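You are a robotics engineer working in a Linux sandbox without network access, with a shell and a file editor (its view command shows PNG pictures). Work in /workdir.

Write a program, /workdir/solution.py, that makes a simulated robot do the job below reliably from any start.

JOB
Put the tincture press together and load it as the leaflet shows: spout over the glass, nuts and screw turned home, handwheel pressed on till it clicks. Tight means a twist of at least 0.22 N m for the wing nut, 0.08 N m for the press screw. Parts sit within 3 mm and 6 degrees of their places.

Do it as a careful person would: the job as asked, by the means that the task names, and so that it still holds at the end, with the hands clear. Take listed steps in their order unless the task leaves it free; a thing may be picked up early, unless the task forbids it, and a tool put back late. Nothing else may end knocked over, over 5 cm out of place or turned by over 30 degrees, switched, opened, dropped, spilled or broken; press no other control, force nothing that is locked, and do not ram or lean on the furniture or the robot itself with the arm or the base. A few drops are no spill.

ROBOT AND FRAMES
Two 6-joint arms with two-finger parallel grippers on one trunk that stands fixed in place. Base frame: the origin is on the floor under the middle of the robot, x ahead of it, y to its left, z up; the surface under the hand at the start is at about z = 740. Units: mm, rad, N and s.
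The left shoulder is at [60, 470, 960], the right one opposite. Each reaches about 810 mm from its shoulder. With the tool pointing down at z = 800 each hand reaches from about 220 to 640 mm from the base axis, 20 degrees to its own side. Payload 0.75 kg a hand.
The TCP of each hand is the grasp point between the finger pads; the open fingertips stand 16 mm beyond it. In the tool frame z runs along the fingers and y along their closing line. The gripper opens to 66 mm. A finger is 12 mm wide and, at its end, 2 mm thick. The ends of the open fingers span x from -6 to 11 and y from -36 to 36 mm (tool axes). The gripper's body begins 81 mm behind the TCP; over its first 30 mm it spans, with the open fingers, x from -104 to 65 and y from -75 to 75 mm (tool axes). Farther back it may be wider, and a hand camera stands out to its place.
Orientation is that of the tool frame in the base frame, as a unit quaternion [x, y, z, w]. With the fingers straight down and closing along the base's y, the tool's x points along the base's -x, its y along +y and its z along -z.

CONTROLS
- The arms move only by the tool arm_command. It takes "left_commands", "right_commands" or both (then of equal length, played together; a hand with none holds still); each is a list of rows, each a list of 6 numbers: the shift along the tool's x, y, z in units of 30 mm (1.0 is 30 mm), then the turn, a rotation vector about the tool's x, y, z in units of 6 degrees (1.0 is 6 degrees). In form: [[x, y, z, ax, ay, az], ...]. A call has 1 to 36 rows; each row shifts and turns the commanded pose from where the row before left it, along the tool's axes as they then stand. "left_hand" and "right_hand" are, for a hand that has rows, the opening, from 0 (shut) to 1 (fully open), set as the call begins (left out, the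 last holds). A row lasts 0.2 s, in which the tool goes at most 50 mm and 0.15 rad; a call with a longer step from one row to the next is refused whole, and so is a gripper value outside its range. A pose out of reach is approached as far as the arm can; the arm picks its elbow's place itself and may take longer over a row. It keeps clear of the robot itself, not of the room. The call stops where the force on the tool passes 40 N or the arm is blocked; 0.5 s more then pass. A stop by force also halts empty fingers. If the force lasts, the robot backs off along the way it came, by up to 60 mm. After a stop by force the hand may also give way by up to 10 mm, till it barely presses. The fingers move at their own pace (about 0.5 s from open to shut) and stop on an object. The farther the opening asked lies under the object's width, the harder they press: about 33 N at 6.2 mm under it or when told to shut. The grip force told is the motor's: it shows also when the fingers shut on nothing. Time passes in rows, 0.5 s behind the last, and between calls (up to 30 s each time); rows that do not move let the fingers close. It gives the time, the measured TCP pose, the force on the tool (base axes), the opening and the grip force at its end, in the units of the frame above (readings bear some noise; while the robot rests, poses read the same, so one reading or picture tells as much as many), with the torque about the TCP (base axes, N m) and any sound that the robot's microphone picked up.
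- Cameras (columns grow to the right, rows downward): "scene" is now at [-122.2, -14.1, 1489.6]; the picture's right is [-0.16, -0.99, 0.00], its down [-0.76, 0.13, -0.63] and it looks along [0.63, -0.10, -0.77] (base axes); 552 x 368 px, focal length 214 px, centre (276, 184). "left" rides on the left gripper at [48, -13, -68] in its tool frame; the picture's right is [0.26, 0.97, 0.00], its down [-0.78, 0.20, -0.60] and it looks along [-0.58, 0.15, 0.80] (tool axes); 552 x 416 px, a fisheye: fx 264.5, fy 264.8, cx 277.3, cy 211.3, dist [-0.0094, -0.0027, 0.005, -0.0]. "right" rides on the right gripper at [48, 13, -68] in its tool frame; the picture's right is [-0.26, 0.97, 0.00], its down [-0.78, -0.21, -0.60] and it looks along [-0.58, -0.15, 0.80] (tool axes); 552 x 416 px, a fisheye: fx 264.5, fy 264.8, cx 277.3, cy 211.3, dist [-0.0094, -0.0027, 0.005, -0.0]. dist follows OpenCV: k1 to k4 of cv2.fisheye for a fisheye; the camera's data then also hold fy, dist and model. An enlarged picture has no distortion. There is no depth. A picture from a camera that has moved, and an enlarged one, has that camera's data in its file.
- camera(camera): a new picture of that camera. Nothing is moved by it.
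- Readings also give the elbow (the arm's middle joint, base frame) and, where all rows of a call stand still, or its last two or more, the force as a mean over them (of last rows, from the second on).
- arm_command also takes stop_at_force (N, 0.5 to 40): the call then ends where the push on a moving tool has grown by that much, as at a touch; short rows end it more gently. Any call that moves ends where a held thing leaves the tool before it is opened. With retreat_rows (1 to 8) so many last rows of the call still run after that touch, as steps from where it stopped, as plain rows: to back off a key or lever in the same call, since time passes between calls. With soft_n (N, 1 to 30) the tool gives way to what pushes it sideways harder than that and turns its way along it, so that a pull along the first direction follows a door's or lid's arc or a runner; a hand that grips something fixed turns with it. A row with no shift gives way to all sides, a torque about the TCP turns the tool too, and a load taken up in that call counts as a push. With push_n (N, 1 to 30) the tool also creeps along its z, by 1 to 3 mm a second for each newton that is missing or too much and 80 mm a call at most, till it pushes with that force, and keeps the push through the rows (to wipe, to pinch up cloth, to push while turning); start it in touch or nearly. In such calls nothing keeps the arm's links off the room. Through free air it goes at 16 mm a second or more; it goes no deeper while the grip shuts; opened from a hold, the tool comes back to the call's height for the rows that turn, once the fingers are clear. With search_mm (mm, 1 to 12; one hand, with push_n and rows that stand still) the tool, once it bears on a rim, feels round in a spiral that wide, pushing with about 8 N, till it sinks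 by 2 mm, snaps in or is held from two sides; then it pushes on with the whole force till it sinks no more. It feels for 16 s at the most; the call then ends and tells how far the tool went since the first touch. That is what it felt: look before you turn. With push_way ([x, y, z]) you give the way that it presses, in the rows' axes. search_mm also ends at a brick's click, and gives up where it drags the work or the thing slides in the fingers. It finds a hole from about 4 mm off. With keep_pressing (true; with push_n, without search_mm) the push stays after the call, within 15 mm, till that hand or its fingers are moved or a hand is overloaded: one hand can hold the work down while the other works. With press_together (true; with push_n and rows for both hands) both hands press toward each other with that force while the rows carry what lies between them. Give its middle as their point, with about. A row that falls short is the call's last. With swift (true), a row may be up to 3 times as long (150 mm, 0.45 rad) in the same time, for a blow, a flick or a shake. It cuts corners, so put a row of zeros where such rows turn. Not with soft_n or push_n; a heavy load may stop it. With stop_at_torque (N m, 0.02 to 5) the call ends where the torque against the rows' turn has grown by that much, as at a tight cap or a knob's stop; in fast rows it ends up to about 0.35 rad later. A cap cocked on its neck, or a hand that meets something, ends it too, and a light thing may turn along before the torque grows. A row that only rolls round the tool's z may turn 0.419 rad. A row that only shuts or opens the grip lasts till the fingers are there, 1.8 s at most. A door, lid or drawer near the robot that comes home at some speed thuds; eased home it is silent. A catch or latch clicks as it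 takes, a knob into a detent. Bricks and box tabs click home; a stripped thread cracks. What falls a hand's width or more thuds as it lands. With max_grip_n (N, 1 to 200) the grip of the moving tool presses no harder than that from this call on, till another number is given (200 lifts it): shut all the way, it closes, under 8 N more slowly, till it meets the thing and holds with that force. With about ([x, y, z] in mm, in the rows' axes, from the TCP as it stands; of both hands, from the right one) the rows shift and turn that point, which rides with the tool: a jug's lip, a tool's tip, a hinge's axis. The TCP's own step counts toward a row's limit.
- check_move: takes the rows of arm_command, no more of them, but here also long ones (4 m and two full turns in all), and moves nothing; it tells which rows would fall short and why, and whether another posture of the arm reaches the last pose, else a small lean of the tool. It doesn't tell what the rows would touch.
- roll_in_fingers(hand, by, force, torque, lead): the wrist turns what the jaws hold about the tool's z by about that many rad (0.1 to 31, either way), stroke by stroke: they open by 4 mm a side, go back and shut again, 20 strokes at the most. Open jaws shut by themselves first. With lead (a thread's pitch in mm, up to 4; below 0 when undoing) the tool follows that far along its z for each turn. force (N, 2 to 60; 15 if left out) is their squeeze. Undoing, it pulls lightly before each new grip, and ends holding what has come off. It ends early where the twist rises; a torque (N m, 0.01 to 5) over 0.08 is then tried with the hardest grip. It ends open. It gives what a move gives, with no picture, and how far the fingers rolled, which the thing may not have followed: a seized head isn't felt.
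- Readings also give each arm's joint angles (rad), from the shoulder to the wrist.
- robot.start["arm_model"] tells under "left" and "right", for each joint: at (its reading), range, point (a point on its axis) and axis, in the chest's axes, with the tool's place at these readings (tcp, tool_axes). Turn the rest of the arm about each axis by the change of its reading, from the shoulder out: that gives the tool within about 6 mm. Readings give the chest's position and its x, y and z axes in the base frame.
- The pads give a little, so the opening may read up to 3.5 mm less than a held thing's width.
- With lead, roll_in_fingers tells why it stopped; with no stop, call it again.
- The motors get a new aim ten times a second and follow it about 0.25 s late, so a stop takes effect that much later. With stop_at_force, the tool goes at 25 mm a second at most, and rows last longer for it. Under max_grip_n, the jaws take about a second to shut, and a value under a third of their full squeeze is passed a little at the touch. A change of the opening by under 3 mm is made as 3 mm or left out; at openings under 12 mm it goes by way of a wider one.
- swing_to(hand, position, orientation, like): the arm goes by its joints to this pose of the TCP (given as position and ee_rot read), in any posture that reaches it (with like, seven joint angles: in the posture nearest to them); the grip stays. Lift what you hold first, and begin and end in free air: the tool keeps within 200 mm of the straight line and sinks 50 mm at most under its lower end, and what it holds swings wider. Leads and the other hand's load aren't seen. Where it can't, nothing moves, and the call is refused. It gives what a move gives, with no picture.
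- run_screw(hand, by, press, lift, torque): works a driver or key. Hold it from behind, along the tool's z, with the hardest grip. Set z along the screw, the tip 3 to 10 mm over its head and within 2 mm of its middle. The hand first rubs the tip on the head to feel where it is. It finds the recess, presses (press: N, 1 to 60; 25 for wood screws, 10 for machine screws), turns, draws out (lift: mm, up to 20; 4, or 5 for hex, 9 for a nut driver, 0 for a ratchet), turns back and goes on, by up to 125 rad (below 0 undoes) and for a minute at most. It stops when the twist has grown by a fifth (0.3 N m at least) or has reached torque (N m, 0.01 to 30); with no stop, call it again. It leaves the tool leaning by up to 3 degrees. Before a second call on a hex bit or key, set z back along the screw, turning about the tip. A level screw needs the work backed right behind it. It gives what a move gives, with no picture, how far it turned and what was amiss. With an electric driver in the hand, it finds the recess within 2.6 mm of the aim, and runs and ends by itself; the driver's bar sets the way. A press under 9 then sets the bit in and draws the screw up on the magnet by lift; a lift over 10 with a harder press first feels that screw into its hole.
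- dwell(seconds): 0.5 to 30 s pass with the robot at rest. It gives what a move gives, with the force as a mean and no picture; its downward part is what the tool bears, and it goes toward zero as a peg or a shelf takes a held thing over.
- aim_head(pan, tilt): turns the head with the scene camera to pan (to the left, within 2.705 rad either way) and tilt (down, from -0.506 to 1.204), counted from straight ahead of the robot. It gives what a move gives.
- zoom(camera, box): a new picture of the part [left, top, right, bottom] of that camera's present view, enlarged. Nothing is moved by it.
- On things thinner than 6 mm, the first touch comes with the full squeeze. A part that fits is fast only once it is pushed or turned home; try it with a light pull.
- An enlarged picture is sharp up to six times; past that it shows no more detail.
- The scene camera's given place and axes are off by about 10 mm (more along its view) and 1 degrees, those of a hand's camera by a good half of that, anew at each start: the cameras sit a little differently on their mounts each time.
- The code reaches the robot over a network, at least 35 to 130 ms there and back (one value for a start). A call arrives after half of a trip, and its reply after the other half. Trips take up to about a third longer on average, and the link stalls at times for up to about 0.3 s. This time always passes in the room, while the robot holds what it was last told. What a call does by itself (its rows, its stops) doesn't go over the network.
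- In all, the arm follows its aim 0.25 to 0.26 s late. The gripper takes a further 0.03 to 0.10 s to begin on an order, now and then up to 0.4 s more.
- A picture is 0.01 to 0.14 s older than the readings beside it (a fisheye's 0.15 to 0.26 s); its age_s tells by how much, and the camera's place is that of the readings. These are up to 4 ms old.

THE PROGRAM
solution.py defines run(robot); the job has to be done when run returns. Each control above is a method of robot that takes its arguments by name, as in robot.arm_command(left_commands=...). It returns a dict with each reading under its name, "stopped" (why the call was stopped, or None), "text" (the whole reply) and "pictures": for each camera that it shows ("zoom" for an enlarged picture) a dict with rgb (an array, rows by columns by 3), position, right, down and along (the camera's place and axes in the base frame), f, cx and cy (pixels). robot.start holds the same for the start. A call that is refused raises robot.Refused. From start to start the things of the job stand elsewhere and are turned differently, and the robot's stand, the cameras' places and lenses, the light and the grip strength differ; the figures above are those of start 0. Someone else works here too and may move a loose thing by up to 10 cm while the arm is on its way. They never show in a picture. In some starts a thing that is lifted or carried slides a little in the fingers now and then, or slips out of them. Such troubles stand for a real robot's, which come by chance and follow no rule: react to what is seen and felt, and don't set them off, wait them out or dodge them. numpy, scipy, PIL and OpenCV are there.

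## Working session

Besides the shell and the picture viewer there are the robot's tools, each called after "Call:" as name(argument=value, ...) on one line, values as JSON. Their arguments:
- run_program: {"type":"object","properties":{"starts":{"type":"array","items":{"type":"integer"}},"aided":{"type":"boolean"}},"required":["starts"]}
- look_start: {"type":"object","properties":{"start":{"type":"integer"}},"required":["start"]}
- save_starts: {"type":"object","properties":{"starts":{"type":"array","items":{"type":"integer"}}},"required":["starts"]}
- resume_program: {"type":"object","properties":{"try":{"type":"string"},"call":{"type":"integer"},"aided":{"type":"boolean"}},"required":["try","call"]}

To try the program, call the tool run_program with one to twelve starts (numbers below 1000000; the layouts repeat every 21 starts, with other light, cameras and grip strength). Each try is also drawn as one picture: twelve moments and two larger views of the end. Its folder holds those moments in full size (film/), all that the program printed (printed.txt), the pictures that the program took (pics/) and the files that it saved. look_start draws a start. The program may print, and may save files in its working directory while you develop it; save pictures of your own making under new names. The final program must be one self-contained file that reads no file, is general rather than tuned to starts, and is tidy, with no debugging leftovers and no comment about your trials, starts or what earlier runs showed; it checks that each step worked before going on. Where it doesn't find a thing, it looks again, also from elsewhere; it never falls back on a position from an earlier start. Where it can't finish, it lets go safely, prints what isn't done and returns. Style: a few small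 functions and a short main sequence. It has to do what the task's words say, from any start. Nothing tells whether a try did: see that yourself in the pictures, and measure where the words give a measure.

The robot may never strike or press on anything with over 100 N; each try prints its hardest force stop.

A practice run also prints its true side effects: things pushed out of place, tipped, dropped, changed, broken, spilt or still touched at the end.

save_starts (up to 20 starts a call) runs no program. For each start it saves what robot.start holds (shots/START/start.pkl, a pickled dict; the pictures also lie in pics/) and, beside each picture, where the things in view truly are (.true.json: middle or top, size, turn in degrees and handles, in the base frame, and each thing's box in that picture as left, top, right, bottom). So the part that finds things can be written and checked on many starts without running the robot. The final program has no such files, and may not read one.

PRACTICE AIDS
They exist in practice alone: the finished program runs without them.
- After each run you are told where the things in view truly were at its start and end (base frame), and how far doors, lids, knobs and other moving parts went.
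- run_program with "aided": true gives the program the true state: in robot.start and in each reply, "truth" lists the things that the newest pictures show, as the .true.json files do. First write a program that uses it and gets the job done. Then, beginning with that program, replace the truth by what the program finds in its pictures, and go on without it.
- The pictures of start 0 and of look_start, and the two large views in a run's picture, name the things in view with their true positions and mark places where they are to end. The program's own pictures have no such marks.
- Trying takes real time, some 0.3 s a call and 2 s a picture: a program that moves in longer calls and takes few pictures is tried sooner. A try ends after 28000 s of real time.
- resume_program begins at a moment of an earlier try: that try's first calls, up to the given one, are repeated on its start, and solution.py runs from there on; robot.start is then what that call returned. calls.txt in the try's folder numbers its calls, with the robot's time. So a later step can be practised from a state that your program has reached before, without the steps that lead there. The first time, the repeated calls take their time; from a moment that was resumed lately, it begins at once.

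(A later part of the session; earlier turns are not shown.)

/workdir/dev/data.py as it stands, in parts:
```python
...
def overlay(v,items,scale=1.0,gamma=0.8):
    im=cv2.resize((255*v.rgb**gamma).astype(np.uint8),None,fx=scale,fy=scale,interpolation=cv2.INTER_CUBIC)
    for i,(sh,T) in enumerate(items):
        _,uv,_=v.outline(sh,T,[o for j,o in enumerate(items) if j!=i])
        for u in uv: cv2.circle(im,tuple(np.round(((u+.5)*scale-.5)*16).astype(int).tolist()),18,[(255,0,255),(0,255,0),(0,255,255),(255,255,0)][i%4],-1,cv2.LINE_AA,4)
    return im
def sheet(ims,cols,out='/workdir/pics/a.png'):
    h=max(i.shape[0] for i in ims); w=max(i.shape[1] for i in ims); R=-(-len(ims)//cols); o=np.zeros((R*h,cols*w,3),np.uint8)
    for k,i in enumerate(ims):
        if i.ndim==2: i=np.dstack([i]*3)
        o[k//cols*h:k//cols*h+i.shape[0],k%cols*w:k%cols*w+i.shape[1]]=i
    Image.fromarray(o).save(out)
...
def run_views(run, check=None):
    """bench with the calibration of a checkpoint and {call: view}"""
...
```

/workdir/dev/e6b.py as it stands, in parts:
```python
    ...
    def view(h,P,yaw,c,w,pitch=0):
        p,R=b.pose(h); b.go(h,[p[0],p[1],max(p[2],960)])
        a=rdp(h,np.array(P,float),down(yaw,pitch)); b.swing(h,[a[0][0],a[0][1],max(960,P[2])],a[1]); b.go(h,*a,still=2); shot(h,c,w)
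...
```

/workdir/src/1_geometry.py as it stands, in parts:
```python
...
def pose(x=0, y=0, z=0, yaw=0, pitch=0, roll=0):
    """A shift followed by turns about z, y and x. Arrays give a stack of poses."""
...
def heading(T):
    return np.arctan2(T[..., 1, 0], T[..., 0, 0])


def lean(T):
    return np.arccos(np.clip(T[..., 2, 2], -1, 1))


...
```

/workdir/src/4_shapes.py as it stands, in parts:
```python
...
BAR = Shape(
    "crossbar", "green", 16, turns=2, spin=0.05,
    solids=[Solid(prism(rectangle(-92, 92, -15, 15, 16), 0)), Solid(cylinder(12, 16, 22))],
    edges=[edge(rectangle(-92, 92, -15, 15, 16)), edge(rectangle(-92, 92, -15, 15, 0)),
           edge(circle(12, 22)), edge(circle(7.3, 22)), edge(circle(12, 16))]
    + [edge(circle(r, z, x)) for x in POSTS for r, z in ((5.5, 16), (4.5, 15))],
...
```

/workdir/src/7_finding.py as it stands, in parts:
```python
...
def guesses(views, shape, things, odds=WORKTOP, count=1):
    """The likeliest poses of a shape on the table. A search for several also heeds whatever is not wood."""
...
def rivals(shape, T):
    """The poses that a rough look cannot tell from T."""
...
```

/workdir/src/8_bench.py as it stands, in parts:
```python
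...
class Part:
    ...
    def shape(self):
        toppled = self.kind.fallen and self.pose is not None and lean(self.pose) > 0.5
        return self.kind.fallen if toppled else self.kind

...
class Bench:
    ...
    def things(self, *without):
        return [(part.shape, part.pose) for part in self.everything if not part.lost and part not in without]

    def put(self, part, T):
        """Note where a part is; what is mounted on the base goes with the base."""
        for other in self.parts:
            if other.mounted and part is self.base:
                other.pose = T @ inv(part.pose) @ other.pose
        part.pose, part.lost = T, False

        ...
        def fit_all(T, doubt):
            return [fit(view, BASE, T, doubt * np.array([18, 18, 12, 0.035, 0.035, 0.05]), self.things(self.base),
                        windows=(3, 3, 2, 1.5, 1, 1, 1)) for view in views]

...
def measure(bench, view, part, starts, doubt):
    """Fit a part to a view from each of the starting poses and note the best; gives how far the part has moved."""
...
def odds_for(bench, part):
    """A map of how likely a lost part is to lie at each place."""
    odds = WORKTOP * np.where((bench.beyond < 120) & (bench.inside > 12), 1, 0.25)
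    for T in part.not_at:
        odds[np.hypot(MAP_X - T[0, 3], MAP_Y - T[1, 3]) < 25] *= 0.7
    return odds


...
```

```bash
cd /workdir && cat src/9s_base.py src/9t_threads.py; cat dev/harness.py dev/note.py dev/tell.py dev/all.py dev/res.py dev/data.py
```

```text
# ---------------------------------------------------------------- sliding the base within reach

WORKED_AT = np.array([(0, AXIS_Y, 0), (POSTS[0], AXIS_Y, 0), (POSTS[1], AXIS_Y, 0), (0, GLASS_Y, 0)])
UPRIGHT_REACH = np.array([525, 540, 540, 575])      # of a hand that points down at each of those points
BALANCE, SPREAD = np.array([0, 15, 0]), 85          # the middle and the radius of the base's friction on the table


@dataclass(eq=False)
class Pull:
    """A straight pull at one of the posts, and the poses that the base passes through."""
    cost: float
    arm: Arm
    post: np.ndarray
    shift: np.ndarray
    path: np.ndarray


def track(bases, point):
    return place(bases, point[None])[..., 0, :2]


def shortfall(bench, bases):
    """For each pose of the base, by how much the arms fall short of the work on it."""
    far = bench.from_shoulders(place(bases, WORKED_AT))
    screw = np.maximum(far[..., 0, :] - 650, bench.from_shoulders(bench.screw.pose[:3, 3]) - 700).min(-1)
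    return np.maximum((far.min(-1) - UPRIGHT_REACH).max(-1), screw)


def slides(start, post, shifts, count=12):
    """The poses that the base passes through, trailing like a cart, as its post is pulled by each of the shifts."""
    yaws, lever = [np.full(len(shifts), heading(start))], complex(*(post - BALANCE)[:2])
    for _ in range(count):
        across = np.imag(np.conj(lever * np.exp(1j * yaws[-1])) * (shifts @ [1, 1j]))
        yaws.append(yaws[-1] + across / count / (SPREAD**2 + abs(lever) ** 2))
    line = track(start, post) + shifts[:, None] * np.linspace(0, 1, count + 1)[:, None]
    return pose(line[..., 0], line[..., 1], TABLE, np.transpose(yaws)) @ pose(*-post)


def gaps(paths, part):
    """How far the base's foot keeps from a part at each pose of the paths."""
    outline = np.vstack([part.shape.corners[::2], part.shape.edges[::8, :3]])
    return (abs(place(inv(paths) @ part.pose, outline)[..., :2]) - [100, 86]).max(-1).min(-1)


def margins(bench, bases):
    """How far the base's foot keeps inside the table's edge at each of the poses."""
    return bench.inside[cells(place(bases, rectangle(-100, 100, -86, 86, 0)))].min(-1)


def in_the_way(paths, part):
    """For each path, by how much it comes too near to a part."""
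    gap = gaps(paths, part)
    return (np.minimum(gap[..., :1] - 3 + 2.5 * np.arange(gap.shape[-1]), 22) - gap).max(-1).clip(0, None)


def strain(arm, post, paths):
    """What each path asks of an arm, which is weak about its shoulder's upright axis."""
    out, runs = (track(paths, post) - arm.shoulder[:2]) @ [1, 1j], np.diff(track(paths, BALANCE) @ [1, 1j])
    drags = runs / np.hypot(abs(runs), SPREAD * np.diff(np.unwrap(heading(paths))))
    lever = abs(np.imag(np.conj(out[:, 1:]) * drags)).max(1) * 1.1**arm.stalls
    return np.where((lever < 425) & (abs(out).max(1) < 790), 0.6 * np.maximum(lever - 330, 0), np.inf)


def pulls(bench, start, slack):
    """The pulls that spare the holder, keep to the table and end at most `slack` short of the arms' reach."""
    for post in WORKED_AT[1:3]:
        shifts = np.transpose(mesh(np.arange(220, 640, 20), np.arange(-360, 420, 20))) - track(start, post)
        paths = slides(start, post, shifts)
        keep = (norm(shifts, axis=1) > 15) & (shortfall(bench, paths[:, -1]) < slack)
        if not keep.any():
            continue
        shifts, paths = shifts[keep], paths[keep]
        gap, margin = gaps(paths, bench.holder), margins(bench, paths)
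        safe = np.all((gap >= np.minimum(gap[:, :1] - 0.5, 10)) & (margin >= np.minimum(margin[:, :1], -10)), 1)
        pushed = shifts @ unit(start[:2, :3] @ post) < -0.85 * norm(shifts, axis=1)     # it may then swing either way
        costs = (RELAY + 0.03 * norm(shifts, axis=1) + 10 * abs(heading(inv(start) @ paths[:, -1])) + 40 * pushed
                 + 3 * in_the_way(paths, bench.holder) + 2 * np.maximum(25 - margin[:, -1], 0))
        for arm in bench.arms:
            totals = np.where(safe, costs + strain(arm, post, paths), np.inf)
            yield from (Pull(totals[n], arm, post, shifts[n], paths[n]) for n in np.flatnonzero(totals < np.inf))


def rated(bench, courses):
    """Each course of pulls with its cost, that of clearing its way and that of working where it ends."""
    if not courses:
        return []
    paths = np.array([np.concatenate([pull.path for pull in course]) for course in courses])
    short, centre = shortfall(bench, paths[:, -1]), bench.from_shoulders(track(paths[:, -1], WORKED_AT[0]))
    costs = 2 * np.maximum(short + 28, 0) + 300 * (short > -5) + [sum(pull.cost for pull in course) for course in courses]
    for part in bench.parts:
        stretch = 0.15 * (np.maximum(centre - 560, 0) + np.maximum(bench.from_shoulders(part.pose[:3, 3]) - 560, 0)).min(1)
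        costs += 3 * stretch if part is bench.screw else np.where(in_the_way(paths, part), RELAY, np.minimum(stretch, RELAY))
    return sorted(zip(costs, courses), key=lambda option: option[0])


def post_grasp(bench, pull):
    """The cost and the grasp with which the arm keeps the most room all through a pull."""
    grips = np.split(np.array(BASE.grasps), 2)[int(pull.post[0] > 0)]
    fixed = [(HOLDER, bench.holder.pose), (SCREW, bench.screw.pose)]
    costs = np.max([efforts(pull.arm, grips, pose(*share * pull.shift) @ pull.path[:1], Terrain([(BASE, T)] + fixed, bench.beyond))[0]
                    for share, T in zip((0, 0.5, 1), pull.path[::6])], 0)
    return costs.min(), grips[costs.argmin()]


def plan_slide(bench):
    """The best course of one or two pulls."""
    options = rated(bench, [[pull] for pull in pulls(bench, bench.base.pose, np.inf)])
    stops = {(*(first.path[-1, :2, 3] // 60), heading(first.path[-1]) // 0.8): first for _, (first,) in options[::-1]}
    for first in stops.values():
        options += rated(bench, [[first, pull] for pull in pulls(bench, first.path[-1], -5)])[:3]
    best, grasp_cost = (np.inf, None), lru_cache(None)(lambda pull: post_grasp(bench, pull)[0])
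    for cost, course in sorted(options, key=lambda option: option[0])[:200]:
        if cost + 15 > best[0]:
            break
        cost, end = cost + sum(map(grasp_cost, course)), course[-1].path[-1]
        if cost < best[0] and (shortfall(bench, end) > 0 or outlook(bench, bench.screw, end) < 60):
            best = cost, course
            note("slide", "%.0f" % cost, *[(p.arm.name[0], "%.0f+%.0f" % (p.cost, grasp_cost(p)), p.shift.round().tolist()) for p in course], end[:2, 3], "turn %.0f" % (57.3 * heading(inv(bench.base.pose) @ end)), "short %.0f" % shortfall(bench, end))
    if best[1] is None:
        raise Setback("no hand can slide the base within reach")
    return best[1]


def clear_way(bench, path):
    """Move the parts that lie in the base's path, or that no hand could take to the press at its end."""
    one, other = (part for part in bench.parts if part.shape is NUT)
    if (one.pose - other.pose)[1, 3] * (path[-1] @ (one.seat - other.seat))[1, 3] < 0:
        one.seat, other.seat = other.seat, one.seat
    swept = [(BASE, T) for T in path] + [(FRAME, path[-1])]
    for part in bench.parts:
        staying = np.inf if in_the_way(path, part) else min(outlook(bench, part, path[-1]), 100)
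        if staying > 60 and part is not bench.screw:
            make_room(bench, part, swept, path[-1])
            set_aside(bench, part, swept, path[-1], staying)


def slide(bench, pull):
    """Pull the base by a post; stop short if it is about to leave the table or to push something."""
    base, arm, post, grasp = bench.base, pull.arm, pull.post, post_grasp(bench, pull)[1]
    from_tool = (base.pose @ (pose(*post) - grasp.tool))[:2, 3]
    pushed = [part for part in bench.parts if part is not bench.screw and in_the_way(pull.path, part)]

    def safe(ahead):
        guess = slides(base.pose, post, np.array([arm.tool[:2, 3] + from_tool - track(base.pose, post)]))[0, -1]
        T, support = fit(arm.look(), BASE, guess, [6, 6, 3, 0.02, 0.02, 0.1], axes=guess @ pose(*post), windows=(3, 2, 1.5))
        base.pose = pose(*T[:2, 3], TABLE, heading(T)) if support > BASE.support else guess
        step = slides(base.pose, post, ahead[None])[0, ::12]
        now, then = np.transpose([margins(bench, step) + 25]
                                 + [gaps(step, part) for part in bench.everything[1:] if part not in pushed])
        note("track", "%.2f" % support, untwist(inv(guess) @ T) * DEG, now.min().round(), then.min().round())
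        return np.all(then > np.minimum(now - 1, 4))

    drag(bench, arm, base, grasp, pull.shift, safe)
    for part in bench.everything:
        part.lost = part is base or part in pushed or gaps(base.pose, part) < 10
    find_lost(bench)
    note("SLID", untwist(inv(pull.path[-1]) @ bench.base.pose) * DEG, "short %.0f" % shortfall(bench, bench.base.pose), "margin", margins(bench, base.pose))


def bring_base_near(bench):
    """Slide the base to where upright hands reach its studs and its screw."""
    for _ in range(10):
        if shortfall(bench, bench.base.pose) <= 0 and outlook(bench, bench.screw, bench.base.pose) < 90:
            bench.sight_base(3)
            return clear_way(bench, bench.base.pose[None])
        course = plan_slide(bench)
        clear_way(bench, np.concatenate([pull.path for pull in course]))
        checkpoint(bench, "slide")
        slide(bench, course[0])
    raise Setback("the base does not come within reach")

# ---------------------------------------------------------------- turning and pressing

def take_upright(bench, arms, part, grasps):
    """Bring one of the hands straight down round a part, with room for its wrist to roll both ways."""
    grasps = [grasp for grasp in grasps if lean(grasp.tool) > PI - 0.01]
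    tools = part.pose @ np.array([grasp.tool for grasp in grasps])
    costs = np.array([efforts(arm, grasps, part.pose[None], bench.terrain(part), 25)[0]
                      + 20 * abs(arm.side * arm.inverse(tools)[:, 5] + 0.8) for arm in arms])
    if not np.isfinite(costs.min()):
        raise Setback(f"no hand can turn the {part.shape.name}")
    a, g = np.unravel_index(costs.argmin(), costs.shape)
    approach(bench, arms[a], part, grasps[g])
    return arms[a], grasps[g]


def tighten(arm, wanted, angle):
    """Turn on in small steps; whether the wrist's reading rose well past the wanted twist or stayed past it."""
    felt = [0, 0]
    for _ in range(int(angle / 0.02)):
        arm.send(np.vstack([arm.roll(0.02), np.zeros((2, 6))]))
        tell(arm, np.eye(4), "more")
        felt.append(arm.torque)
        if max(np.mean(felt[-3:]), felt[-1] - 0.08) >= wanted:
            return True
    return False


def run_down(bench, arm, part, grasp):
    """Turn a part down its thread in half turns, following its lead, until it bears; gives the wrist's friction."""
    friction = [0.1]
    for stroke in range(int(2 * part.drop / part.pitch) + 8):
        angle, to_go = max(2 - arm.side * arm.plan[5], 0.1), (part.pose - bench.base.pose @ part.seat)[2, 3]
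        depth, share = np.clip(angle / (2 * PI) * part.pitch + (stroke == 0), 0, max(to_go, 0)), np.linspace(0, 1, 9)
        rows = arm.rows(arm.inverse(arm.planned @ pose(z=share * depth, yaw=share * angle)), turn=0.14)
        stopped = not arm.send(np.vstack([np.zeros(6), rows]), 0, stop_at_torque=0.15)
        tell(arm, bench.base.pose @ part.seat @ grasp.tool, "turn %d" % stroke)
        bears = stopped and tighten(arm, 0.15 + np.median(friction), 0.4)
        part.pose = part.pose @ pose(z=-to_go if bears else -depth, yaw=heading(inv(part.pose) @ arm.tool @ inv(grasp.tool)))
        if bears:
            return np.median(friction)
        if abs(arm.gap - grasp.width) > 5:
            part.lost = True
            raise Setback(f"the {part.shape.name} has slipped between the fingers")
        arm.send(np.vstack([np.zeros(6), arm.roll(-PI)]), grasp.opening)
        friction.append(abs(arm.torque))
        if apart(arm.tool, arm.planned) > 1.5:
            arm.settle(arm.planned)
    raise Setback(f"the {part.shape.name} does not come tight")


def turn_home(bench, part):
    """Screw a part tight. A nut's wings slip between the pads at a high twist, so it is finished by its hub."""
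    on_axis = [Grasp(pose(*-grasp.tool[:2, 3]) @ grasp.tool, grasp.width, grasp.opening)
               for grasp in part.shape.grasps if grasp.firm]
    arm, grasp = take_upright(bench, bench.arms, part, on_axis)
    friction = run_down(bench, arm, part, grasp)
    if part.shape is NUT:
        release(arm, grasp.opening)
        arm, grasp = take_upright(bench, [arm], part, grasps(0, 8, around(2), 2.5, 17, 40))
        arm.grip(0)
        if not tighten(arm, part.twist + 0.2 + friction, 1.8):
            part.lost = True
            raise Setback("the wing nut is not tight")
    release(arm, grasp.opening)
    locate(bench, arm, bench.base)
    locate(bench, arm, part, turned=True)


def read_square(bench):
    """Turn the handwheel's seat to the screw's square, once two looks in a row agree on it."""
    screw, wheel = bench.screw, bench.wheel
    for _ in range(4):
        before = screw.pose
        if inspect(bench, screw, before) and np.cos(4 * heading(inv(before) @ screw.pose)) > 0.85:
            wheel.seat = pose(*wheel.seat[:3, 3], heading(inv(bench.base.pose) @ screw.pose))
            return
        bench.shun()
    raise Setback("the screw's square cannot be made out")


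def press_home(bench, part):
    """Press on the handwheel's hub with the shut fingertips until it clicks."""
    tips = grasps(0, part.shape.height, ANY_WAY, part.shape.height, 0, 0, (0, 0.15))
    costs = np.array([efforts(arm, tips, part.pose[None], bench.terrain(part), 25)[0] for arm in bench.arms])
    a, g = np.unravel_index(costs.argmin(), costs.shape)
    arm, tool = bench.arms[a], tips[g].tool
    bench.travel(arm, pose(z=25) @ part.pose @ tool)
    locate(bench, arm, part)
    arm.grip(0)
    arm.settle(pose(z=8) @ part.pose @ tool, 1.5)
    arm.glide(part.pose @ tool, 5)
    for force in (18, 24, 30, 30):
        if not any(hand.heard_snap for hand in bench.arms) and norm((arm.tool - part.pose @ tool)[:3, 3]) < 6:
            arm.push(force)
            tell(arm, part.pose @ tool, "press %d" % force)
    release(arm, 0)
    arm.grip(WIDEST)
    if not any(hand.heard_snap for hand in bench.arms):
        raise Setback("the handwheel does not click")




# ================================================================ development harness
import pickle, time, os, sys, resource
from PIL import Image
np.set_printoptions(precision=2, suppress=True, linewidth=220)
class Logged:
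    def __init__(s, robot):
        s.r = robot; s.start = robot.start; s.Refused = robot.Refused; s.log = [('start', {}, s.slim(robot.start))]; s.truth = {}; s.note(robot.start)
    def slim(s, out):
        return {k: (v if k != 'pictures' else {c: {a: b for a, b in p.items() if a != 'rgb'} for c, p in v.items()}) for k, v in out.items()}
    def note(s, out):
        for t in out.get('truth') or []: s.truth[t['name']] = t
    def __getattr__(s, name):
        def call(**kw):
            out = getattr(s.r, name)(**kw); s.log.append((name, kw, s.slim(out))); s.note(out); return out
        return call
    def save(s): pickle.dump(s.log, open('log.pkl', 'wb'))

NOTES = []; CHECKS = {}; FIRST = [0]; DEG = np.array([1, 1, 1, 57.3, 57.3, 57.3])
def calls(): return FIRST[0] + len(LOG.log) - 1
def note(*a):
    NOTES.append(' '.join(str(np.round(x, 1)) if isinstance(x, np.ndarray) else str(x) for x in (calls(),) + a))
def snapshot(b):
    h = b.hold
    return dict(call=calls(), beyond=b.beyond.astype(np.float16)[::4, ::4], inside=b.inside.astype(np.float16)[::2, ::2], bases=list(b.bases), seat=b.wheel.seat, seats=[p.seat for p in b.parts], holder_shift=b.holder_shift.copy(),
                sightings=[(b.arms.index(v.arm), v.read, v.in_tool, T, n) for v, T, n in b.sightings],
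                arms=[{k: np.copy(v) for k, v in vars(a).items() if k in ('offsets', 'mount_error', 'sag', 'aim', 'plan', 'way', 'fingers_seen', 'heard_snap')} for a in b.arms],
                parts=[(p.pose, p.mounted, p.lost) for p in b.everything],
                hold=h and (b.arms.index(h.arm), b.parts.index(h.part), h.grasp.__dict__, h.in_tool, h.origin))
def restore(b, st):
    import types
    for a, d in zip(b.arms, st['arms']): vars(a).update(d)
    for p, (T, m, l) in zip(b.everything, st['parts']): p.pose, p.mounted, p.lost = T, m, l
    b.beyond = st['beyond'].astype(np.float32).repeat(4, 0).repeat(4, 1); b.bases = st['bases']; b.inside = st['inside'].astype(np.float32).repeat(2, 0).repeat(2, 1) if 'inside' in st else b.inside; b.wheel.seat = st['seat']; b.holder_shift = st.get('holder_shift', np.zeros(2))
    for p, T in zip(b.parts, st.get('seats', [])): p.seat = T
    b.sightings = [(types.SimpleNamespace(arm=b.arms[a], read=r, in_tool=i), T, n) for a, r, i, T, n in st['sightings']]
    if st['hold']:
        a, p, g, T, o = st['hold']; h = b.hold = Hold.__new__(Hold)
        h.arm, h.part, h.grasp, h.shape, h.in_tool, h.origin = b.arms[a], b.parts[p], Grasp(**g), b.parts[p].shape, T, o
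def checkpoint(b, name): CHECKS[name] = snapshot(b); note('CHECKPOINT', name)
def wrap(body, resume=None):
    """resume: (run folder, checkpoint name or None)"""
    def run(robot):
        global LOG
        t0 = time.time(); LOG = Logged(robot); origin = robot.start
        if resume:
            folder = '/workdir/runs/' + resume[0]
            whole = pickle.load(open(folder + '/state.pkl', 'rb')); st = whole['checks'][resume[1]] if resume[1] else whole
            FIRST[0] = st['call']; origin = whole['origin']
            now = LOG.start; LOG.start = origin; b = Bench(LOG); LOG.start = now
            for a in b.arms: a.take(now if 'left_position' in now else origin)
            restore(b, st)
        else: b = Bench(LOG)
        try: body(b)
        except Exception: import traceback; NOTES.append(traceback.format_exc()); print(NOTES[-1].splitlines()[-1])
        LOG.save(); open('notes.txt', 'w').write('\n'.join(NOTES) + '\n')
        pickle.dump(dict(snapshot(b), checks=CHECKS, origin=origin), open('state.pkl', 'wb'))
        print('real %d' % (time.time() - t0), sum('SETBACK' in n for n in NOTES), 'setbacks', resource.getrusage(0).ru_maxrss // 1000, 'MB')
    return run
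def tell(arm, goal, tag):
    t = arm.reply['text']; snd = [l for l in t.splitlines() if any(w in l.lower() for w in ('heard',))]
    note(tag, (arm.tool - goal)[:3, 3], 'roll %.3f aim %.3f' % (arm.side * arm.read[5], arm.side * arm.aim[5]), arm.force, 'tq %.2f' % arm.torque, 'gap', arm.gap, 't', arm.reply['time'], arm.reply['stopped'] or '', *snd)

plain_run, PlainBench = run, Bench
def whole(b):
    global Bench
    Bench = lambda robot: b
    plain_run(None)
def work(bench, first):
    if first < 2: persist(bench, bring_base_near)
    for n, part in list(enumerate(bench.parts))[max(first - 2, 0):]:
        checkpoint(bench, "step%d" % (n + 2)); persist(bench, mount, part)
    for arm in bench.arms: bench.park(arm)
run = wrap(whole)
run = wrap(lambda b: work(b, 3), ('043_start67', 'step3'))
import sys, pickle, json, glob, os, time
sys.path.insert(0,'/workdir')
import numpy as np, cv2
from PIL import Image
import types
S=types.ModuleType('S'); sys.modules['S']=S
exec(compile(''.join(open(f).read() for f in sorted(glob.glob('/workdir/src/*.py'))),'S','exec'),S.__dict__)
from S import *
np.set_printoptions(precision=2, suppress=True, linewidth=220)
def picture(f):
    p=json.load(open(f.replace('.png','.json'))); p['rgb']=np.array(Image.open(f).convert('RGB')); return p
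class Stub: pass
def load_run(run):
    """arms, views (with .file, .call) of a logged run"""
    log=pickle.load(open(run+'/log.pkl','rb')); r=Stub()
    if log[0][0]=='start': r.start=dict(log[0][2]); log=log[1:]
    else: r.start=pickle.load(open('/workdir/shots/%s/start.pkl'%run.split('start')[-1],'rb'))
    r.start['pictures']={h:picture(f'{run}/pics/000_{h}.png') for h in ('left','right')}
    arms={h:Arm(r,h) for h in ('left','right')}
    files=[f for f in sorted(glob.glob(run+'/pics/*.png'),key=lambda f:int(os.path.basename(f).split('_')[0])) if '/000_' not in f]; views=[]; k=0
    for i,(name,kw,out) in enumerate(log):
        if 'left_position' in out:
            for a in arms.values(): a.take(out)
        if name in('camera','zoom'):
            if kw['camera']!='scene':
                v=View(arms[kw['camera']],picture(files[k])); v.file=files[k]; v.call=i+1; v.truth=out.get('truth'); views.append(v)
            k+=1
    return arms,views,log
def truths(s):
    T=[]
    for c in ('scene','left','right'):
        for t in json.load(open(f'/workdir/shots/{s}/pics/000_{c}.true.json'))['things']:
            if not any(u['name']==t['name'] and u['centre']==t['centre'] for u in T): T.append(t)
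    return T
KEY={'base':'BASE','glass':'GLASS','pan':'PAN','disc':'DISC','sleeve':'SLEEVE','bundle':'BUNDLE','plate':'PLATE','crossbar':'BAR','nut':'NUT','screw':'SCREW','handwheel':'WHEEL','holder':'HOLDER'}
def true_pose(t):
    k=KEY.get(t['name'].split()[-1])
    if not k: return None,None
    sh=getattr(S,k); T=pose(*t['centre'][:2],TABLE,np.radians(t['yaw']))
    if k=='PAN': T=T@pose(y=18)
    if k=='NUT': T=T@LYING
    if k=='SCREW': T=T@pose(z=8)
    return sh,T
def overlay(v,items,scale=1.0,gamma=0.8):
    im=cv2.resize((255*v.rgb**gamma).astype(np.uint8),None,fx=scale,fy=scale,interpolation=cv2.INTER_CUBIC)
    for i,(sh,T) in enumerate(items):
        _,uv,_=v.outline(sh,T,[o for j,o in enumerate(items) if j!=i])
        for u in uv: cv2.circle(im,tuple(np.round(((u+.5)*scale-.5)*16).astype(int).tolist()),18,[(255,0,255),(0,255,0),(0,255,255),(255,255,0)][i%4],-1,cv2.LINE_AA,4)
    return im
def sheet(ims,cols,out='/workdir/pics/a.png'):
    h=max(i.shape[0] for i in ims); w=max(i.shape[1] for i in ims); R=-(-len(ims)//cols); o=np.zeros((R*h,cols*w,3),np.uint8)
    for k,i in enumerate(ims):
        if i.ndim==2: i=np.dstack([i]*3)
        o[k//cols*h:k//cols*h+i.shape[0],k%cols*w:k%cols*w+i.shape[1]]=i
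    Image.fromarray(o).save(out)
STARTS=[0,2,3,4,5,7,9,11,13,14,15,17]
S.pickle=pickle; exec(open('/workdir/dev/note.py').read(),S.__dict__); DEG=S.DEG
def load_bench(run, check=None):
    whole=pickle.load(open('/workdir/runs/%s/state.pkl'%run,'rb')); st=whole['checks'][check] if check else whole
    r=Stub(); r.start=whole['origin']; b=Bench(r); S.restore(b,st)
    for a in b.arms: a.read=a.plan
    return b
def true_bench(s):
    r=Stub(); r.start=pickle.load(open('/workdir/shots/%s/start.pkl'%s,'rb')); b=Bench(r)
    for t in truths(s):
        sh,T=true_pose(t)
        for p in b.everything:
            if p.shape is sh and p.lost: b.put(p,T); break
    if b.holder.lost and not b.screw.lost: b.put(b.holder,b.screw.pose@pose(z=-8))
    if b.screw.lost and not b.holder.lost: b.put(b.screw,b.holder.pose@pose(z=8))
    m=min(p.corners[:,0].min() for p in b.everything if not p.lost)
    b.inside=np.float32(MAP_X-max(e for e in (170,206,256,264) if e<=m+(4 if e<260 else -25))); b.mark_out()
    return b
S.note=lambda *a: print(*[np.round(x,1) if isinstance(x,np.ndarray) else x for x in a]); S.checkpoint=lambda *a: None
def run_views(run, check=None):
    """bench with the calibration of a checkpoint and {call: view}"""
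    b=load_bench(run,check); R='/workdir/runs/'+run; log=pickle.load(open(R+'/log.pkl','rb')); off=pickle.load(open(R+'/state.pkl','rb'))['call']-(len(log)-1)
    files=iter(f for f in sorted(glob.glob(R+'/pics/*.png'),key=lambda f:int(os.path.basename(f).split('_')[0])) if '/000_' not in f); todo={}; last=log[0][2]
    for i,(name,kw,out) in enumerate(log):
        if 'left_position' in out: last=out
        if name in('camera','zoom'): todo[i+off]=(kw['camera'],next(files),last)
    def get(c):
        cam,f,state=todo[c]; a=b.arms[cam=='right']; a.take(state); return View(a,picture(f))
    get.calls=list(todo); return b,get
```

```bash
cd /workdir && diff -r /tmp/src_045 src; cat dev/names.py; cat dev/t73.py; cat dev/t27.py; cat dev/allplans.sh
```

```text
diff -r /tmp/src_045/1_geometry.py src/1_geometry.py
6c6
< from dataclasses import dataclass, field
---
> from dataclasses import dataclass, field, replace
diff -r /tmp/src_045/4_shapes.py src/4_shapes.py
68a69
>     toll: float = 0.01  # and one for each mm that it is carried so
93a95
>     fallen: "Shape" = None                          # how it lies and is held once it has toppled
100c102
<         self.radius = norm(self.corners[:, :2], axis=1).max()
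---
>         self.radius = norm(place(self.rests[0], self.corners)[:, :2], axis=1).max()
135a138
> ABOUT_FACE = pose(0, 2 * AXIS_Y, 0, PI)     # the base turned so shows the same block and posts
199a203,207
> ON_BACK, ON_SIDE = pose(z=22, roll=PI), pose(z=15, roll=PI / 2) @ pose(z=-11)
> BAR.fallen = replace(
>     BAR, rests=(ON_BACK, ON_SIDE), leans=(np.eye(4), *pose(z=92, pitch=[-PI / 2, PI / 2]) @ pose(z=-8)),
>     grasps=BAR.grasps + grasps(0, 16, around(2), 7, 30, 54, frame=inv(ON_BACK), firm=False)
>     + grasps(0, 15, around(2), 3, 22, 46, frame=inv(ON_SIDE), firm=False))
215c223,224
<         0, 8.5, around(2) + PI / 2, 0, 40, 54, (0.2, 0.45, 0.65, 0.85), inv(rest) @ pose(y=-5), firm=False, squeeze=6)])
---
>         0, 8.5, around(2) + PI / 2, 0, 40, 54, (0.2, 0.45, 0.65, 0.85), inv(rest) @ pose(y=-5),
>         firm=False, squeeze=6, toll=0.09)])
226a236,238
> PRONE = pose(31, 0, 11, pitch=PI / 2 - 0.075) @ pose(z=-86, yaw=around(6))
> SCREW.fallen = replace(SCREW, face=10, rests=(PRONE[0],), leans=(*PRONE[1:],),
>                        grasps=grasps(0, 94, around(6), 87, 24, 44, (0.6, 0.8, 1.0)))
diff -r /tmp/src_045/7_finding.py src/7_finding.py
79c79,80
<     turned = np.concatenate([pose(yaw=(around(16) if lean(rest) else shape.yaws(10 / shape.radius))) @ rest for rest in shape.rests])
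---
>     yaws = around(max(int(shape.radius / 1.6), 16))
>     turned = np.concatenate([pose(yaw=yaws if lean(rest) else shape.yaws(10 / shape.radius)) @ rest for rest in shape.rests])
93,94c94,100
<     if shape is NUT and T[2, 3] < TABLE + 20:
<         return np.concatenate([pose(*NUT.middle(T)[:2, 3], TABLE, around(12)) @ rest for rest in NUT.rests])
---
>     middle, low = shape.middle(T), place(T, shape.corners)[:, 2].max() < TABLE + 45
>     if shape is NUT and low:
>         return np.concatenate([pose(*middle[:2, 3], TABLE, around(12)) @ rest for rest in NUT.rests])
>     if shape in (BAR, BAR.fallen) and low:
>         return pose(*middle[:2, 3], TABLE, heading(T) + np.array([0, 0, 0, PI])) @ [np.eye(4), ON_BACK, ON_SIDE, ON_SIDE]
>     if shape is SCREW.fallen:
>         return np.concatenate([middle @ pose(yaw=yaw) @ inv(middle) @ T @ pose(yaw=around(6)[:3]) for yaw in (0, PI)])
diff -r /tmp/src_045/8_bench.py src/8_bench.py
5c5
<     shape: Shape
---
>     kind: Shape
16a17,21
>     def shape(self):
>         toppled = self.kind.fallen and self.pose is not None and lean(self.pose) > 0.5
>         return self.kind.fallen if toppled else self.kind
> 
>     @property
143a149,152
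>         def fit_all(T, doubt):
>             return [fit(view, BASE, T, doubt * np.array([18, 18, 12, 0.035, 0.035, 0.05]), self.things(self.base),
>                         windows=(3, 3, 2, 1.5, 1, 1, 1)) for view in views]
> 
153a163,164
>         if not self.bases:
>             bases[-1] = max(bases[-1], bases[-1] @ ABOUT_FACE, key=lambda T: sum(support for _, support in fit_all(T, 1.4)))
155,157c166
<             fits = [fit(view, BASE, bases[-1], doubt * np.array([18, 18, 12, 0.035, 0.035, 0.05]), self.things(self.base),
<                         windows=(3, 3, 2, 1.5, 1, 1, 1)) for view in views]
<             found = [(view, inv(view.pose) @ T, len(self.bases)) for view, (T, support) in zip(views, fits) if support > 0.65]
---
>             fits = fit_all(bases[-1], doubt)
230c239
<     part.mounted = False
---
>     part.mounted, shape = False, part.kind
234,236c243,245
<         return
<     yield from guesses(bench.views_round(last), part.shape, bench.things(part), odds_for(bench, part), 2)
<     yield from guesses(bench.survey_views(), part.shape, bench.things(part), odds_for(bench, part), 4)
---
>         shape = SCREW.fallen
>     yield from guesses(bench.views_round(last), shape, bench.things(part), odds_for(bench, part), 2)
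>     yield from guesses(bench.survey_views(), shape, bench.things(part), odds_for(bench, part), 4)
241a251,252
>         if part is bench.base and np.cos(heading(inv(last) @ guess)) < 0:
>             guess = guess @ ABOUT_FACE
diff -r /tmp/src_045/9_handling.py src/9_handling.py
19c19,20
<     return costs + 30 * np.where(lean(places) < 1, lean(places) ** 2, 0)[:, None]
---
>     slant = lean(places)[:, None]
>     return costs + np.where(slant < 1, 30 * slant**2, 150 * abs(tools[..., 2, 1]))
44c45
<         for _ in range(2):
---
>         for _ in range(3):
47c48,49
<         total = costs[:, :1] + costs[:, 1:] + (to_go + norm((places[1:] - part.pose)[:, :3, 3], axis=1) / 100)[:, None]
---
>         far = norm((places[1:] - part.pose)[:, :3, 3], axis=1)
>         total = costs[:, :1] + costs[:, 1:] + to_go[:, None] + np.outer(far, [grasp.toll for grasp in shape.grasps])
105c107
<     """Bring the open fingers round a part, aiming by the camera. They do not follow the roll of one that lies."""
---
>     """Bring the open fingers round a part, aiming by the camera. They do not follow the roll of a lying nut."""
107c109
<         return part.shape.middle(part.pose) @ from_middle if lean(part.pose) > 1 else part.pose @ grasp.tool
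---
>         return part.shape.middle(part.pose) @ from_middle if rolls else part.pose @ grasp.tool
108a111
>     rolls = part.shape is NUT and lean(part.pose) > 1
diff -r /tmp/src_045/9r_clearing.py src/9r_clearing.py
121c121
<         if part is bench.bar and without() > 40:
---
>         if part.shape is BAR and without() > 40:
import dis, builtins, sys, types
sys.path.insert(0,'/workdir'); import solution
def walk(c):
    for i in dis.get_instructions(c):
        if i.opname=='LOAD_GLOBAL' and not hasattr(solution,i.argval) and not hasattr(builtins,i.argval) and i.argval!='LOG': print('undefined',i.argval,'in',c.co_name)
    for k in c.co_consts:
        if isinstance(k,types.CodeType): walk(k)
walk(compile(open('/workdir/solution.py').read(),'s','exec'))
from data import *
for run in sys.argv[1:]:
    b,get=run_views(run,'surveyed'); T=b.bases[0]
    for a in b.arms: a.offsets=a.offsets*0; a.mount_error=np.r_[-(a.mount@a.fingers_seen)[:3,3],0,0,0]
    views=[get(c) for c in get.calls[:18]]
    g=next(guesses(views[:8],BASE,[]))
    f=lambda T: np.array([fit(v,BASE,T,1.4*np.array([18,18,12,.035,.035,.05]),windows=(3,3,2,1.5,1,1,1))[1] for v in views[8:]])
    a,c=f(g),f(g@ABOUT_FACE); print(run,untwist(inv(T)@g)*DEG,a.mean().round(2),c.mean().round(2),(a>c).sum(),flush=True)
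from data import *
LINES=[]
S.note=lambda *a: LINES.append(' '.join(str(np.round(x) if isinstance(x,np.ndarray) else x) for x in a))
def pick(b,arm,part,grasp): b.held=part; b.hold=types.SimpleNamespace(part=part,check=lambda *a:0)
def set_down(b,spot): b.put(b.held,pose(*spot[:2,3],TABLE,heading(spot)) if lean(spot)<1 else spot); b.hold=None
def slide(b,pull): b.put(b.base,pull.path[-1]); PATHS.append(pull.path)
S.pick,S.set_down,S.slide=pick,set_down,slide; S.drag=S.approach=S.release=S.Arm.grip=S.Arm.glide=lambda *a:0; S.locate=lambda *a:0; S.Bench.sight_base=lambda *a:0
for s in map(int,sys.argv[1:]):
    b=true_bench(s); LINES.clear(); PATHS=[]; t0=time.time()
    missing=[p.shape.name for p in b.everything if p.lost]; b.parts=[p for p in b.parts if not p.lost]; before=b.things(); msg='ok'
    if sum(p.shape is NUT for p in b.parts)<2:
        n=[p for p in b.everything if p.shape is NUT and p.lost]
        for k,p in enumerate(n):
            b.put(p,free_spots(NUT,b.terrain().free,1)[0]); b.parts.insert(len(b.parts)-2,p)
    try:
        S.bring_base_near(b); after=b.things(); n0=len(LINES); t1=time.time()
        for part in b.parts:
            S.make_room(b,part,[],b.base.pose); goal=S.fetch(b,part,b.base.pose@pose(z=part.drop)@part.seats,True); b.put(part,pose(z=-part.drop*(not part.pitch))@goal); part.mounted=True; b.hold=None
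            if part.pitch: part.pose=pose(z=-part.drop)@goal
    except Setback as e: msg=str(e); after=b.things(); n0=len(LINES); t1=time.time()
    print(s,msg,missing,'%.0f+%.0fs'%(t1-t0,time.time()-t1),'aside',sum(l.startswith('plan') for l in LINES[:n0]),'carries',len(LINES)-n0,'slides',len(PATHS),[l for l in LINES if l.startswith('plan holder')],[l for l in LINES if l.startswith('slide')][-1:],flush=True)
    pickle.dump(([(k.name,T) for k,T in before],[(k.name,T) for k,T in after],PATHS,list(LINES)),open('/tmp/plan%d.pkl'%s,'wb'))
#!/bin/bash
cd /workdir/dev; (python3 t27.py 0 1 2 3 4 5 6 7 8 9 > /tmp/o1 2>&1 &  python3 t27.py 10 11 12 13 14 15 16 17 18 19 20 > /tmp/o2 2>&1; wait); cat /tmp/o1 /tmp/o2 | sed "s/\[\] //g; s/\['slide//; s/'\]//; s/\. / /g; s/  */ /g; s/aside/as/; s/carries/car/; s/slides/sl/" | cut -c1-170
```

```bash
cd /workdir && cat dev/ed.py && python3 - <<'E'
p='src/8_bench.py'; s=open(p).read()
s=s.replace('''            fits = fit_all(bases[-1], doubt)
''','''            fits = fit_all(bases[-1], doubt)
            found = [(view, inv(view.pose) @ T, len(self.bases)) for view, (T, support) in zip(views, fits) if support > 0.65]
''')
open(p,'w').write(s)
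E
./build.sh note.py tell.py all.py; tail -60 runs/045_start76/notes.txt | cut -c1-200; cat nn.sh; cat dev/mv.py
```

```text
def sub(f,a,b,n=1):
    f='/workdir/src/'+f if '/' not in f else '/workdir/'+f
    s=open(f).read(); assert s.count(a)>=1,(f,a); open(f,'w').write(s.replace(a,b) if n==0 else s.replace(a,b,n))
def cut(f,a,b,new):
    f='/workdir/src/'+f; s=open(f).read(); i=s.index(a); j=s.index(b,i) if b else len(s); open(f,'w').write(s[:i]+new+s[j:])
2010 solution.py
585 hand crossbar 0.46 gap 29.5 [ 1.4  0.1 -1.5  2.5 -0.1 -0. ]
585 CHECKPOINT crossbar held
587 hand crossbar 0.44 gap 29.7 [ 3.2  0.1 -1.5  2.9 -1.   0.2]
587 SETBACK the crossbar is not in the hand as it should be 
596 SITS crossbar [299.6 137.    1.5  79.3] -141.0
596 plan crossbar left [446.8 363.3] goal [395.8  67.3 916.3] cost 0+15+0 tilt 0.03
599 measure crossbar left 0.15 [ 0.2  0.8 -1.8 -0.  -0.   1.3] 
599 SETBACK the crossbar is not where it was 
606 measure crossbar left 0.27 [-1.9  3.6 -2.2  0.   0.1 -0.3] 
612 measure crossbar left 0.46 [28.3  0.3  1.1  0.2 -0.   0.5] 
614 measure crossbar left 0.24 [-0.8 -1.3  0.8  0.1 -0.   0.4] 
634 measure crossbar left 0.50 [-21.   -0.    4.   -0.    0.1   0.2] 
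636 measure crossbar left 0.22 [11.2 -1.6  1.3 -0.1 -0.   0.3] 
638 measure crossbar left 0.13 [-20.3  -2.    2.4   0.1   0.    0.4] 
638 SETBACK the crossbar cannot be found 
645 measure crossbar left 0.25 [-0.8  4.4 -5.4 -0.1  0.1  1.2] 
651 measure crossbar left 0.31 [-11.7  -1.    3.3   0.   -0.    0.6] 
653 measure crossbar left 0.18 [24.1 -2.2  0.3 -0.1 -0.   0.9] 
673 measure crossbar left 0.54 [-20.3  -0.2   5.4  -0.2   0.1   0.2] 
675 measure crossbar left 0.23 [23.5 -1.5  2.9 -0.1 -0.1  0.5] 
677 measure crossbar left 0.18 [-24.4  -1.    2.6  -0.    0.    0.2] 
677 SETBACK the crossbar cannot be found 
684 measure crossbar left 0.19 [-2.2  3.  -0.5  0.  -0.   0.9] 
691 measure crossbar left 0.35 [30.3 -0.9 -1.1 -0.2  0.1 -0.2] 
693 measure crossbar left 0.26 [-23.1  -0.1   5.4   0.    0.1   0.3] 
713 measure crossbar left 0.27 [-22.6   1.5   0.8  -0.3   0.    0.4] 
715 measure crossbar left 0.29 [-15.2   0.1   3.1   0.   -0.    0.4] 
717 measure crossbar left 0.03 [-0.   0.   0.1 -0.  -0.   0.7] 
720 measure crossbar right 0.07 [-18.1  14.8  -0.2  -0.   -0.    3.6] 
720 SETBACK the crossbar cannot be found 
728 measure crossbar left 0.20 [-8.3  5.1 -5.8  0.   0.   0.6] 
734 measure crossbar left 0.46 [16.8  0.4  3.8  0.2 -0.1  0.3] 
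736 measure crossbar left 0.21 [ 0.5 -0.6  0.3  0.2 -0.   0.2] 
756 measure crossbar left 0.45 [-19.8   0.6   2.7   0.3   0.   -0. ] 
758 measure crossbar left 0.32 [ 9.8 -0.8  3.8 -0.1 -0.1  0.3] 
760 measure crossbar left 0.11 [12.8  7.4 -1.7  0.  -0.   2.5] 
763 measure crossbar left 0.04 [ 4.9 -0.1  0.3 -0.   0.  -2.8] 
763 SETBACK the crossbar cannot be found 
770 measure crossbar left 0.25 [ 0.3  5.4 -1.5  0.   0.  -0.2] 
776 measure crossbar left 0.27 [-17.9  -2.1  -0.4  -0.2   0.   -0.2] 
778 measure crossbar left 0.51 [-48.1  -2.6   5.6   0.2  -0.1   0.2] 
799 measure crossbar left 0.33 [-11.1  -1.3   4.5  -0.    0.1  -0.3] 
801 measure crossbar left 0.43 [20.3 -1.7  4.7  0.2 -0.1  0.3] 
803 measure crossbar left 0.12 [-12.    4.2  -0.9  -0.    0.   -3.8] 
803 SETBACK the crossbar cannot be found 
807 measure crossbar left 0.36 [ 8.6  2.9 -2.6  0.1  0.  -0.2] 
813 measure crossbar left 0.31 [21.9 -0.6  1.3 -0.2 -0.   0.2] 
815 measure crossbar left 0.50 [-21.6  -0.5   4.3  -0.2  -0.    0.3] 
835 measure crossbar left 0.31 [-0.3 -0.3  4.2  0.1  0.1  0.5] 
837 measure crossbar left 0.31 [-18.1  -1.9   2.2  -0.1   0.    0.3] 
839 measure crossbar left 0.09 [10.1  9.   0.5 -0.   0.  -6.5] 
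839 SETBACK the crossbar cannot be found 
846 measure crossbar left 0.28 [-5.2 20.  -1.8 -0.1  0.1 -0.3] 
852 measure crossbar left 0.23 [10.7 -1.6  0.5 -0.   0.1  0.5] 
854 measure crossbar left 0.26 [-15.5   0.8   3.3   0.1   0.    0.1] 
875 measure crossbar left 0.26 [ 0.  -0.3  2.5 -0.1  0.1  0.2] 
877 measure crossbar left 0.15 [15.8 -7.6  0.5  0.   0.   2.7] 
879 measure crossbar left 0.05 [-1.1 -2.1  0.6 -0.   0.   0.3] 
881 measure crossbar left 0.08 [-7.3 -3.3  1.3  0.   0.   1.6] 
881 SETBACK the crossbar cannot be found 
#!/bin/bash
# nn.sh run [from to] : outline of the notes, or all of them between two calls
f=/workdir/runs/$1/notes.txt
if [ -z "$2" ]; then grep -E "^[0-9]+ (plan|SETBACK|SLID|slid|post|search|CHECKPOINT step)|Error" $f | grep -v "CHECK" | cut -c1-${W:-130}; else awk -v a=$2 -v b=$3 '$1>=a && $1<=b' $f | grep -v CHECKPOINT | cut -c1-${W:-150}; fi
# mv.py run:call,call run:call ... : pictures of several runs
from data import *
ims=[]; H=int(os.environ.get('H',300))
for arg in sys.argv[1:]:
    run,cs=arg.split(':'); b,get=run_views(run)
    for c in map(int,cs.split(',')):
        k=max(k for k in get.calls if k<=c); im=(255*get(k).rgb**float(os.environ.get('G',.8))).astype(np.uint8)
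        im=im[:,(im.shape[1]-im.shape[0])//2:][:,:im.shape[0]] if os.environ.get('SQ','1')=='1' else im
        im=cv2.resize(im,None,fx=H/im.shape[0],fy=H/im.shape[0],interpolation=cv2.INTER_AREA); cv2.putText(im,'%s %d'%(run.split('start')[1],k),(4,16),0,.55,(255,255,0),1); ims.append(im)
sheet(ims,int(os.environ.get('C',5)))
```

```bash
cd /workdir && sed -n '/^5[3-9][0-9] /p' runs/045_start76/notes.txt | cut -c1-160; cat > dev/t74.py <<'E'
from data import *
b,get=run_views('045_start76'); bar=b.bar
print(bar.pose, bar.lost)
wide=[get(c) for c in get.calls if 600<=c<=611][:4]; print([c for c in get.calls if 596<=c<=640])
ims=[]
cs=[c for c in get.calls if 600<=c<=640]
vw=[get(c) for c in cs if get(c).size[0]==552]
for g in guesses(vw[:2],BAR,b.things(bar),odds_for(b,bar),2):
    print('guess',g[:3,3],heading(g)*57.3)
g0=next(guesses(vw[:2],BAR,b.things(bar),odds_for(b,bar),2))
for c in (612,634,673):
    v=get(c); b.put(bar,g0); t=time.time()
    try:
        measure(b,v,bar,rivals(bar.shape,bar.pose),[7,7,3,.008,.008,.06]); measure(b,v,bar,[bar.pose],[2,2,2,.01,.01,0]); print('ok',lean(bar.pose),bar.pose[:3,3],time.time()-t)
    except Setback as e: print(e)
    im=overlay(v,[(bar.shape,bar.pose)]); ims.append(cv2.resize(im,None,fx=416/im.shape[0],fy=416/im.shape[0]))
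sheet(ims,3)
E
cd dev && python3 t74.py
```

```text
530 measure plate right 0.91 [0.6 0.3 0.  0.  0.  0. ] 
531 at [ 0.2  2.8 -3.5 -0.8  0.8  0. ] [ 0.  -1.3  1.6]
534 hand plate 0.81 gap 22.7 [-1.9 -0.3  3.6  0.9 -0.6 -0.1]
534 CHECKPOINT plate held
537 hand plate 0.84 gap 22.7 [-1.6 -0.3  3.4  1.  -0.8 -0. ]
538 measure base right 0.89 [-1.4 -0.6  0.9 -0.2  0.3  0.2] 
538 off [ 1.3  5.  10.7  0.9  0.2  0.1]
541 hand plate 0.91 gap 22.7 [-1.6 -0.3  3.4  1.  -0.8  0.1]
542 measure base right 0.86 [-0.1 -0.4  0.1 -0.1  0.1  0. ] 
542 off [-0.6 -0.2 -0.1 -0.1 -0.2  0.2]
543 depth 7.9 [0.3 1.1 6.4] [-1.2  0.   1.1]
544 depth -2.5 [-0.5  1.8  0.5] [1.5 0.4 4.7]
548 measure base right 0.91 [-0.5  0.6  0.2  0.1 -0.1 -0.1] 
549 measure plate right 0.97 [-0.5 -0.4 -0.5 -0.1  0.1  0. ] 
549 SITS plate [2.4 0.1 0.4 0. ] 0.1
549 SITS plate [2.4 0.1 0.4 0. ] 0.1
549 CHECKPOINT plate on
549 CHECKPOINT step8
549 SITS crossbar [320.3 173.4   0.8  62.1] -177.4
549 plan crossbar left [510.6 367.2] goal [395.8  67.3 916.3] cost 0+6+0 tilt 0.01
553 measure crossbar left 0.84 [-0.8  0.6  0.1 -0.1 -0.2 -0.1] 
557 measure crossbar left 0.89 [-0.1  0.4  0.2  0.6  0.1 -0. ] 
558 at [ 0.1 -1.9 -0.4 -0.   0.2  0.1] [-5.1  1.8  3.1]
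561 hand crossbar 0.76 gap 29.7 [-0.1 -0.3  0.4 -0.3  0.1 -0.2]
561 CHECKPOINT crossbar held
562 SETBACK the left arm was stopped: stopped in row 5 (left hand): the held thing left the tool; the commanded pose is now the measured one 
569 measure crossbar left 0.07 [ -0.7  20.4  -1.   -0.   -0.3 -19.1] 
575 measure crossbar left 0.48 [ 0.7 -0.8  5.1 -0.1 -0.   0.2] 
575 measure crossbar left 0.49 [ 0.1 -0.1  0.3 -0.1 -0.1 -0. ] 
575 SITS crossbar [296.5 168.4   0.2  79.2] -172.4
575 plan crossbar left [442.6 361. ] goal [395.8  67.3 916.3] cost 0+6+0 tilt 0.00
578 measure crossbar left 0.52 [-0.7 -1.   0.5 -0.6  0.2  0.1] 
581 measure crossbar left 0.48 [-0.4 -0.4  0.3 -0.5 -0.1  0. ] 
582 at [-0.1  1.3  1.8 -0.6 -0.  -0. ] [0.8 0.5 2.8]
585 hand crossbar 0.46 gap 29.5 [ 1.4  0.1 -1.5  2.5 -0.1 -0. ]
585 CHECKPOINT crossbar held
587 hand crossbar 0.44 gap 29.7 [ 3.2  0.1 -1.5  2.9 -1.   0.2]
587 SETBACK the crossbar is not in the hand as it should be 
596 SITS crossbar [299.6 137.    1.5  79.3] -141.0
596 plan crossbar left [446.8 363.3] goal [395.8  67.3 916.3] cost 0+15+0 tilt 0.03
599 measure crossbar left 0.15 [ 0.2  0.8 -1.8 -0.  -0.   1.3] 
599 SETBACK the crossbar is not where it was 
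[[ -0.36  -0.93  -0.03 446.81]
 [  0.93  -0.36  -0.01 363.3 ]
 [ -0.    -0.03   1.   776.72]
 [  0.     0.     0.     1.  ]] True
[599, 606, 608, 610, 612, 614, 616, 618, 620, 622, 625, 627, 629, 631, 634, 636, 638]
guess [444. 366. 740.] 110.64765863694001
guess [480. 268. 740.] 110.64765863694001
measure crossbar left 0.96 [  -0.1    0.4   22.6 -179.8   -0.5   -0. ] [68.4 57.9 48.5]
measure crossbar left 0.97 [-0.  -0.  -0.1  0.3 -0.  -0.1] 
ok 3.1320743857530657 [443.63 365.71 762.67] 0.8905916213989258
measure crossbar left 0.96 [ -0.1   0.7  21.9 180.    0.4  -0.1] [48.1 29.2 28.9]
measure crossbar left 0.96 [ 0.  -0.  -0.  -0.1 -0.1  0. ] 
ok 3.138835158349613 [443.32 365.72 761.9 ] 1.1174917221069336
measure crossbar left 1.00 [ -0.3   0.4  21.8 179.8   0.3  -0.1] [51.4 46.5 34.2]
measure crossbar left 1.00 [ 0.   0.   0.1 -0.2 -0.1  0. ] 
ok 3.1345188165484084 [443.74 365.65 761.7 ] 1.0658526420593262
```

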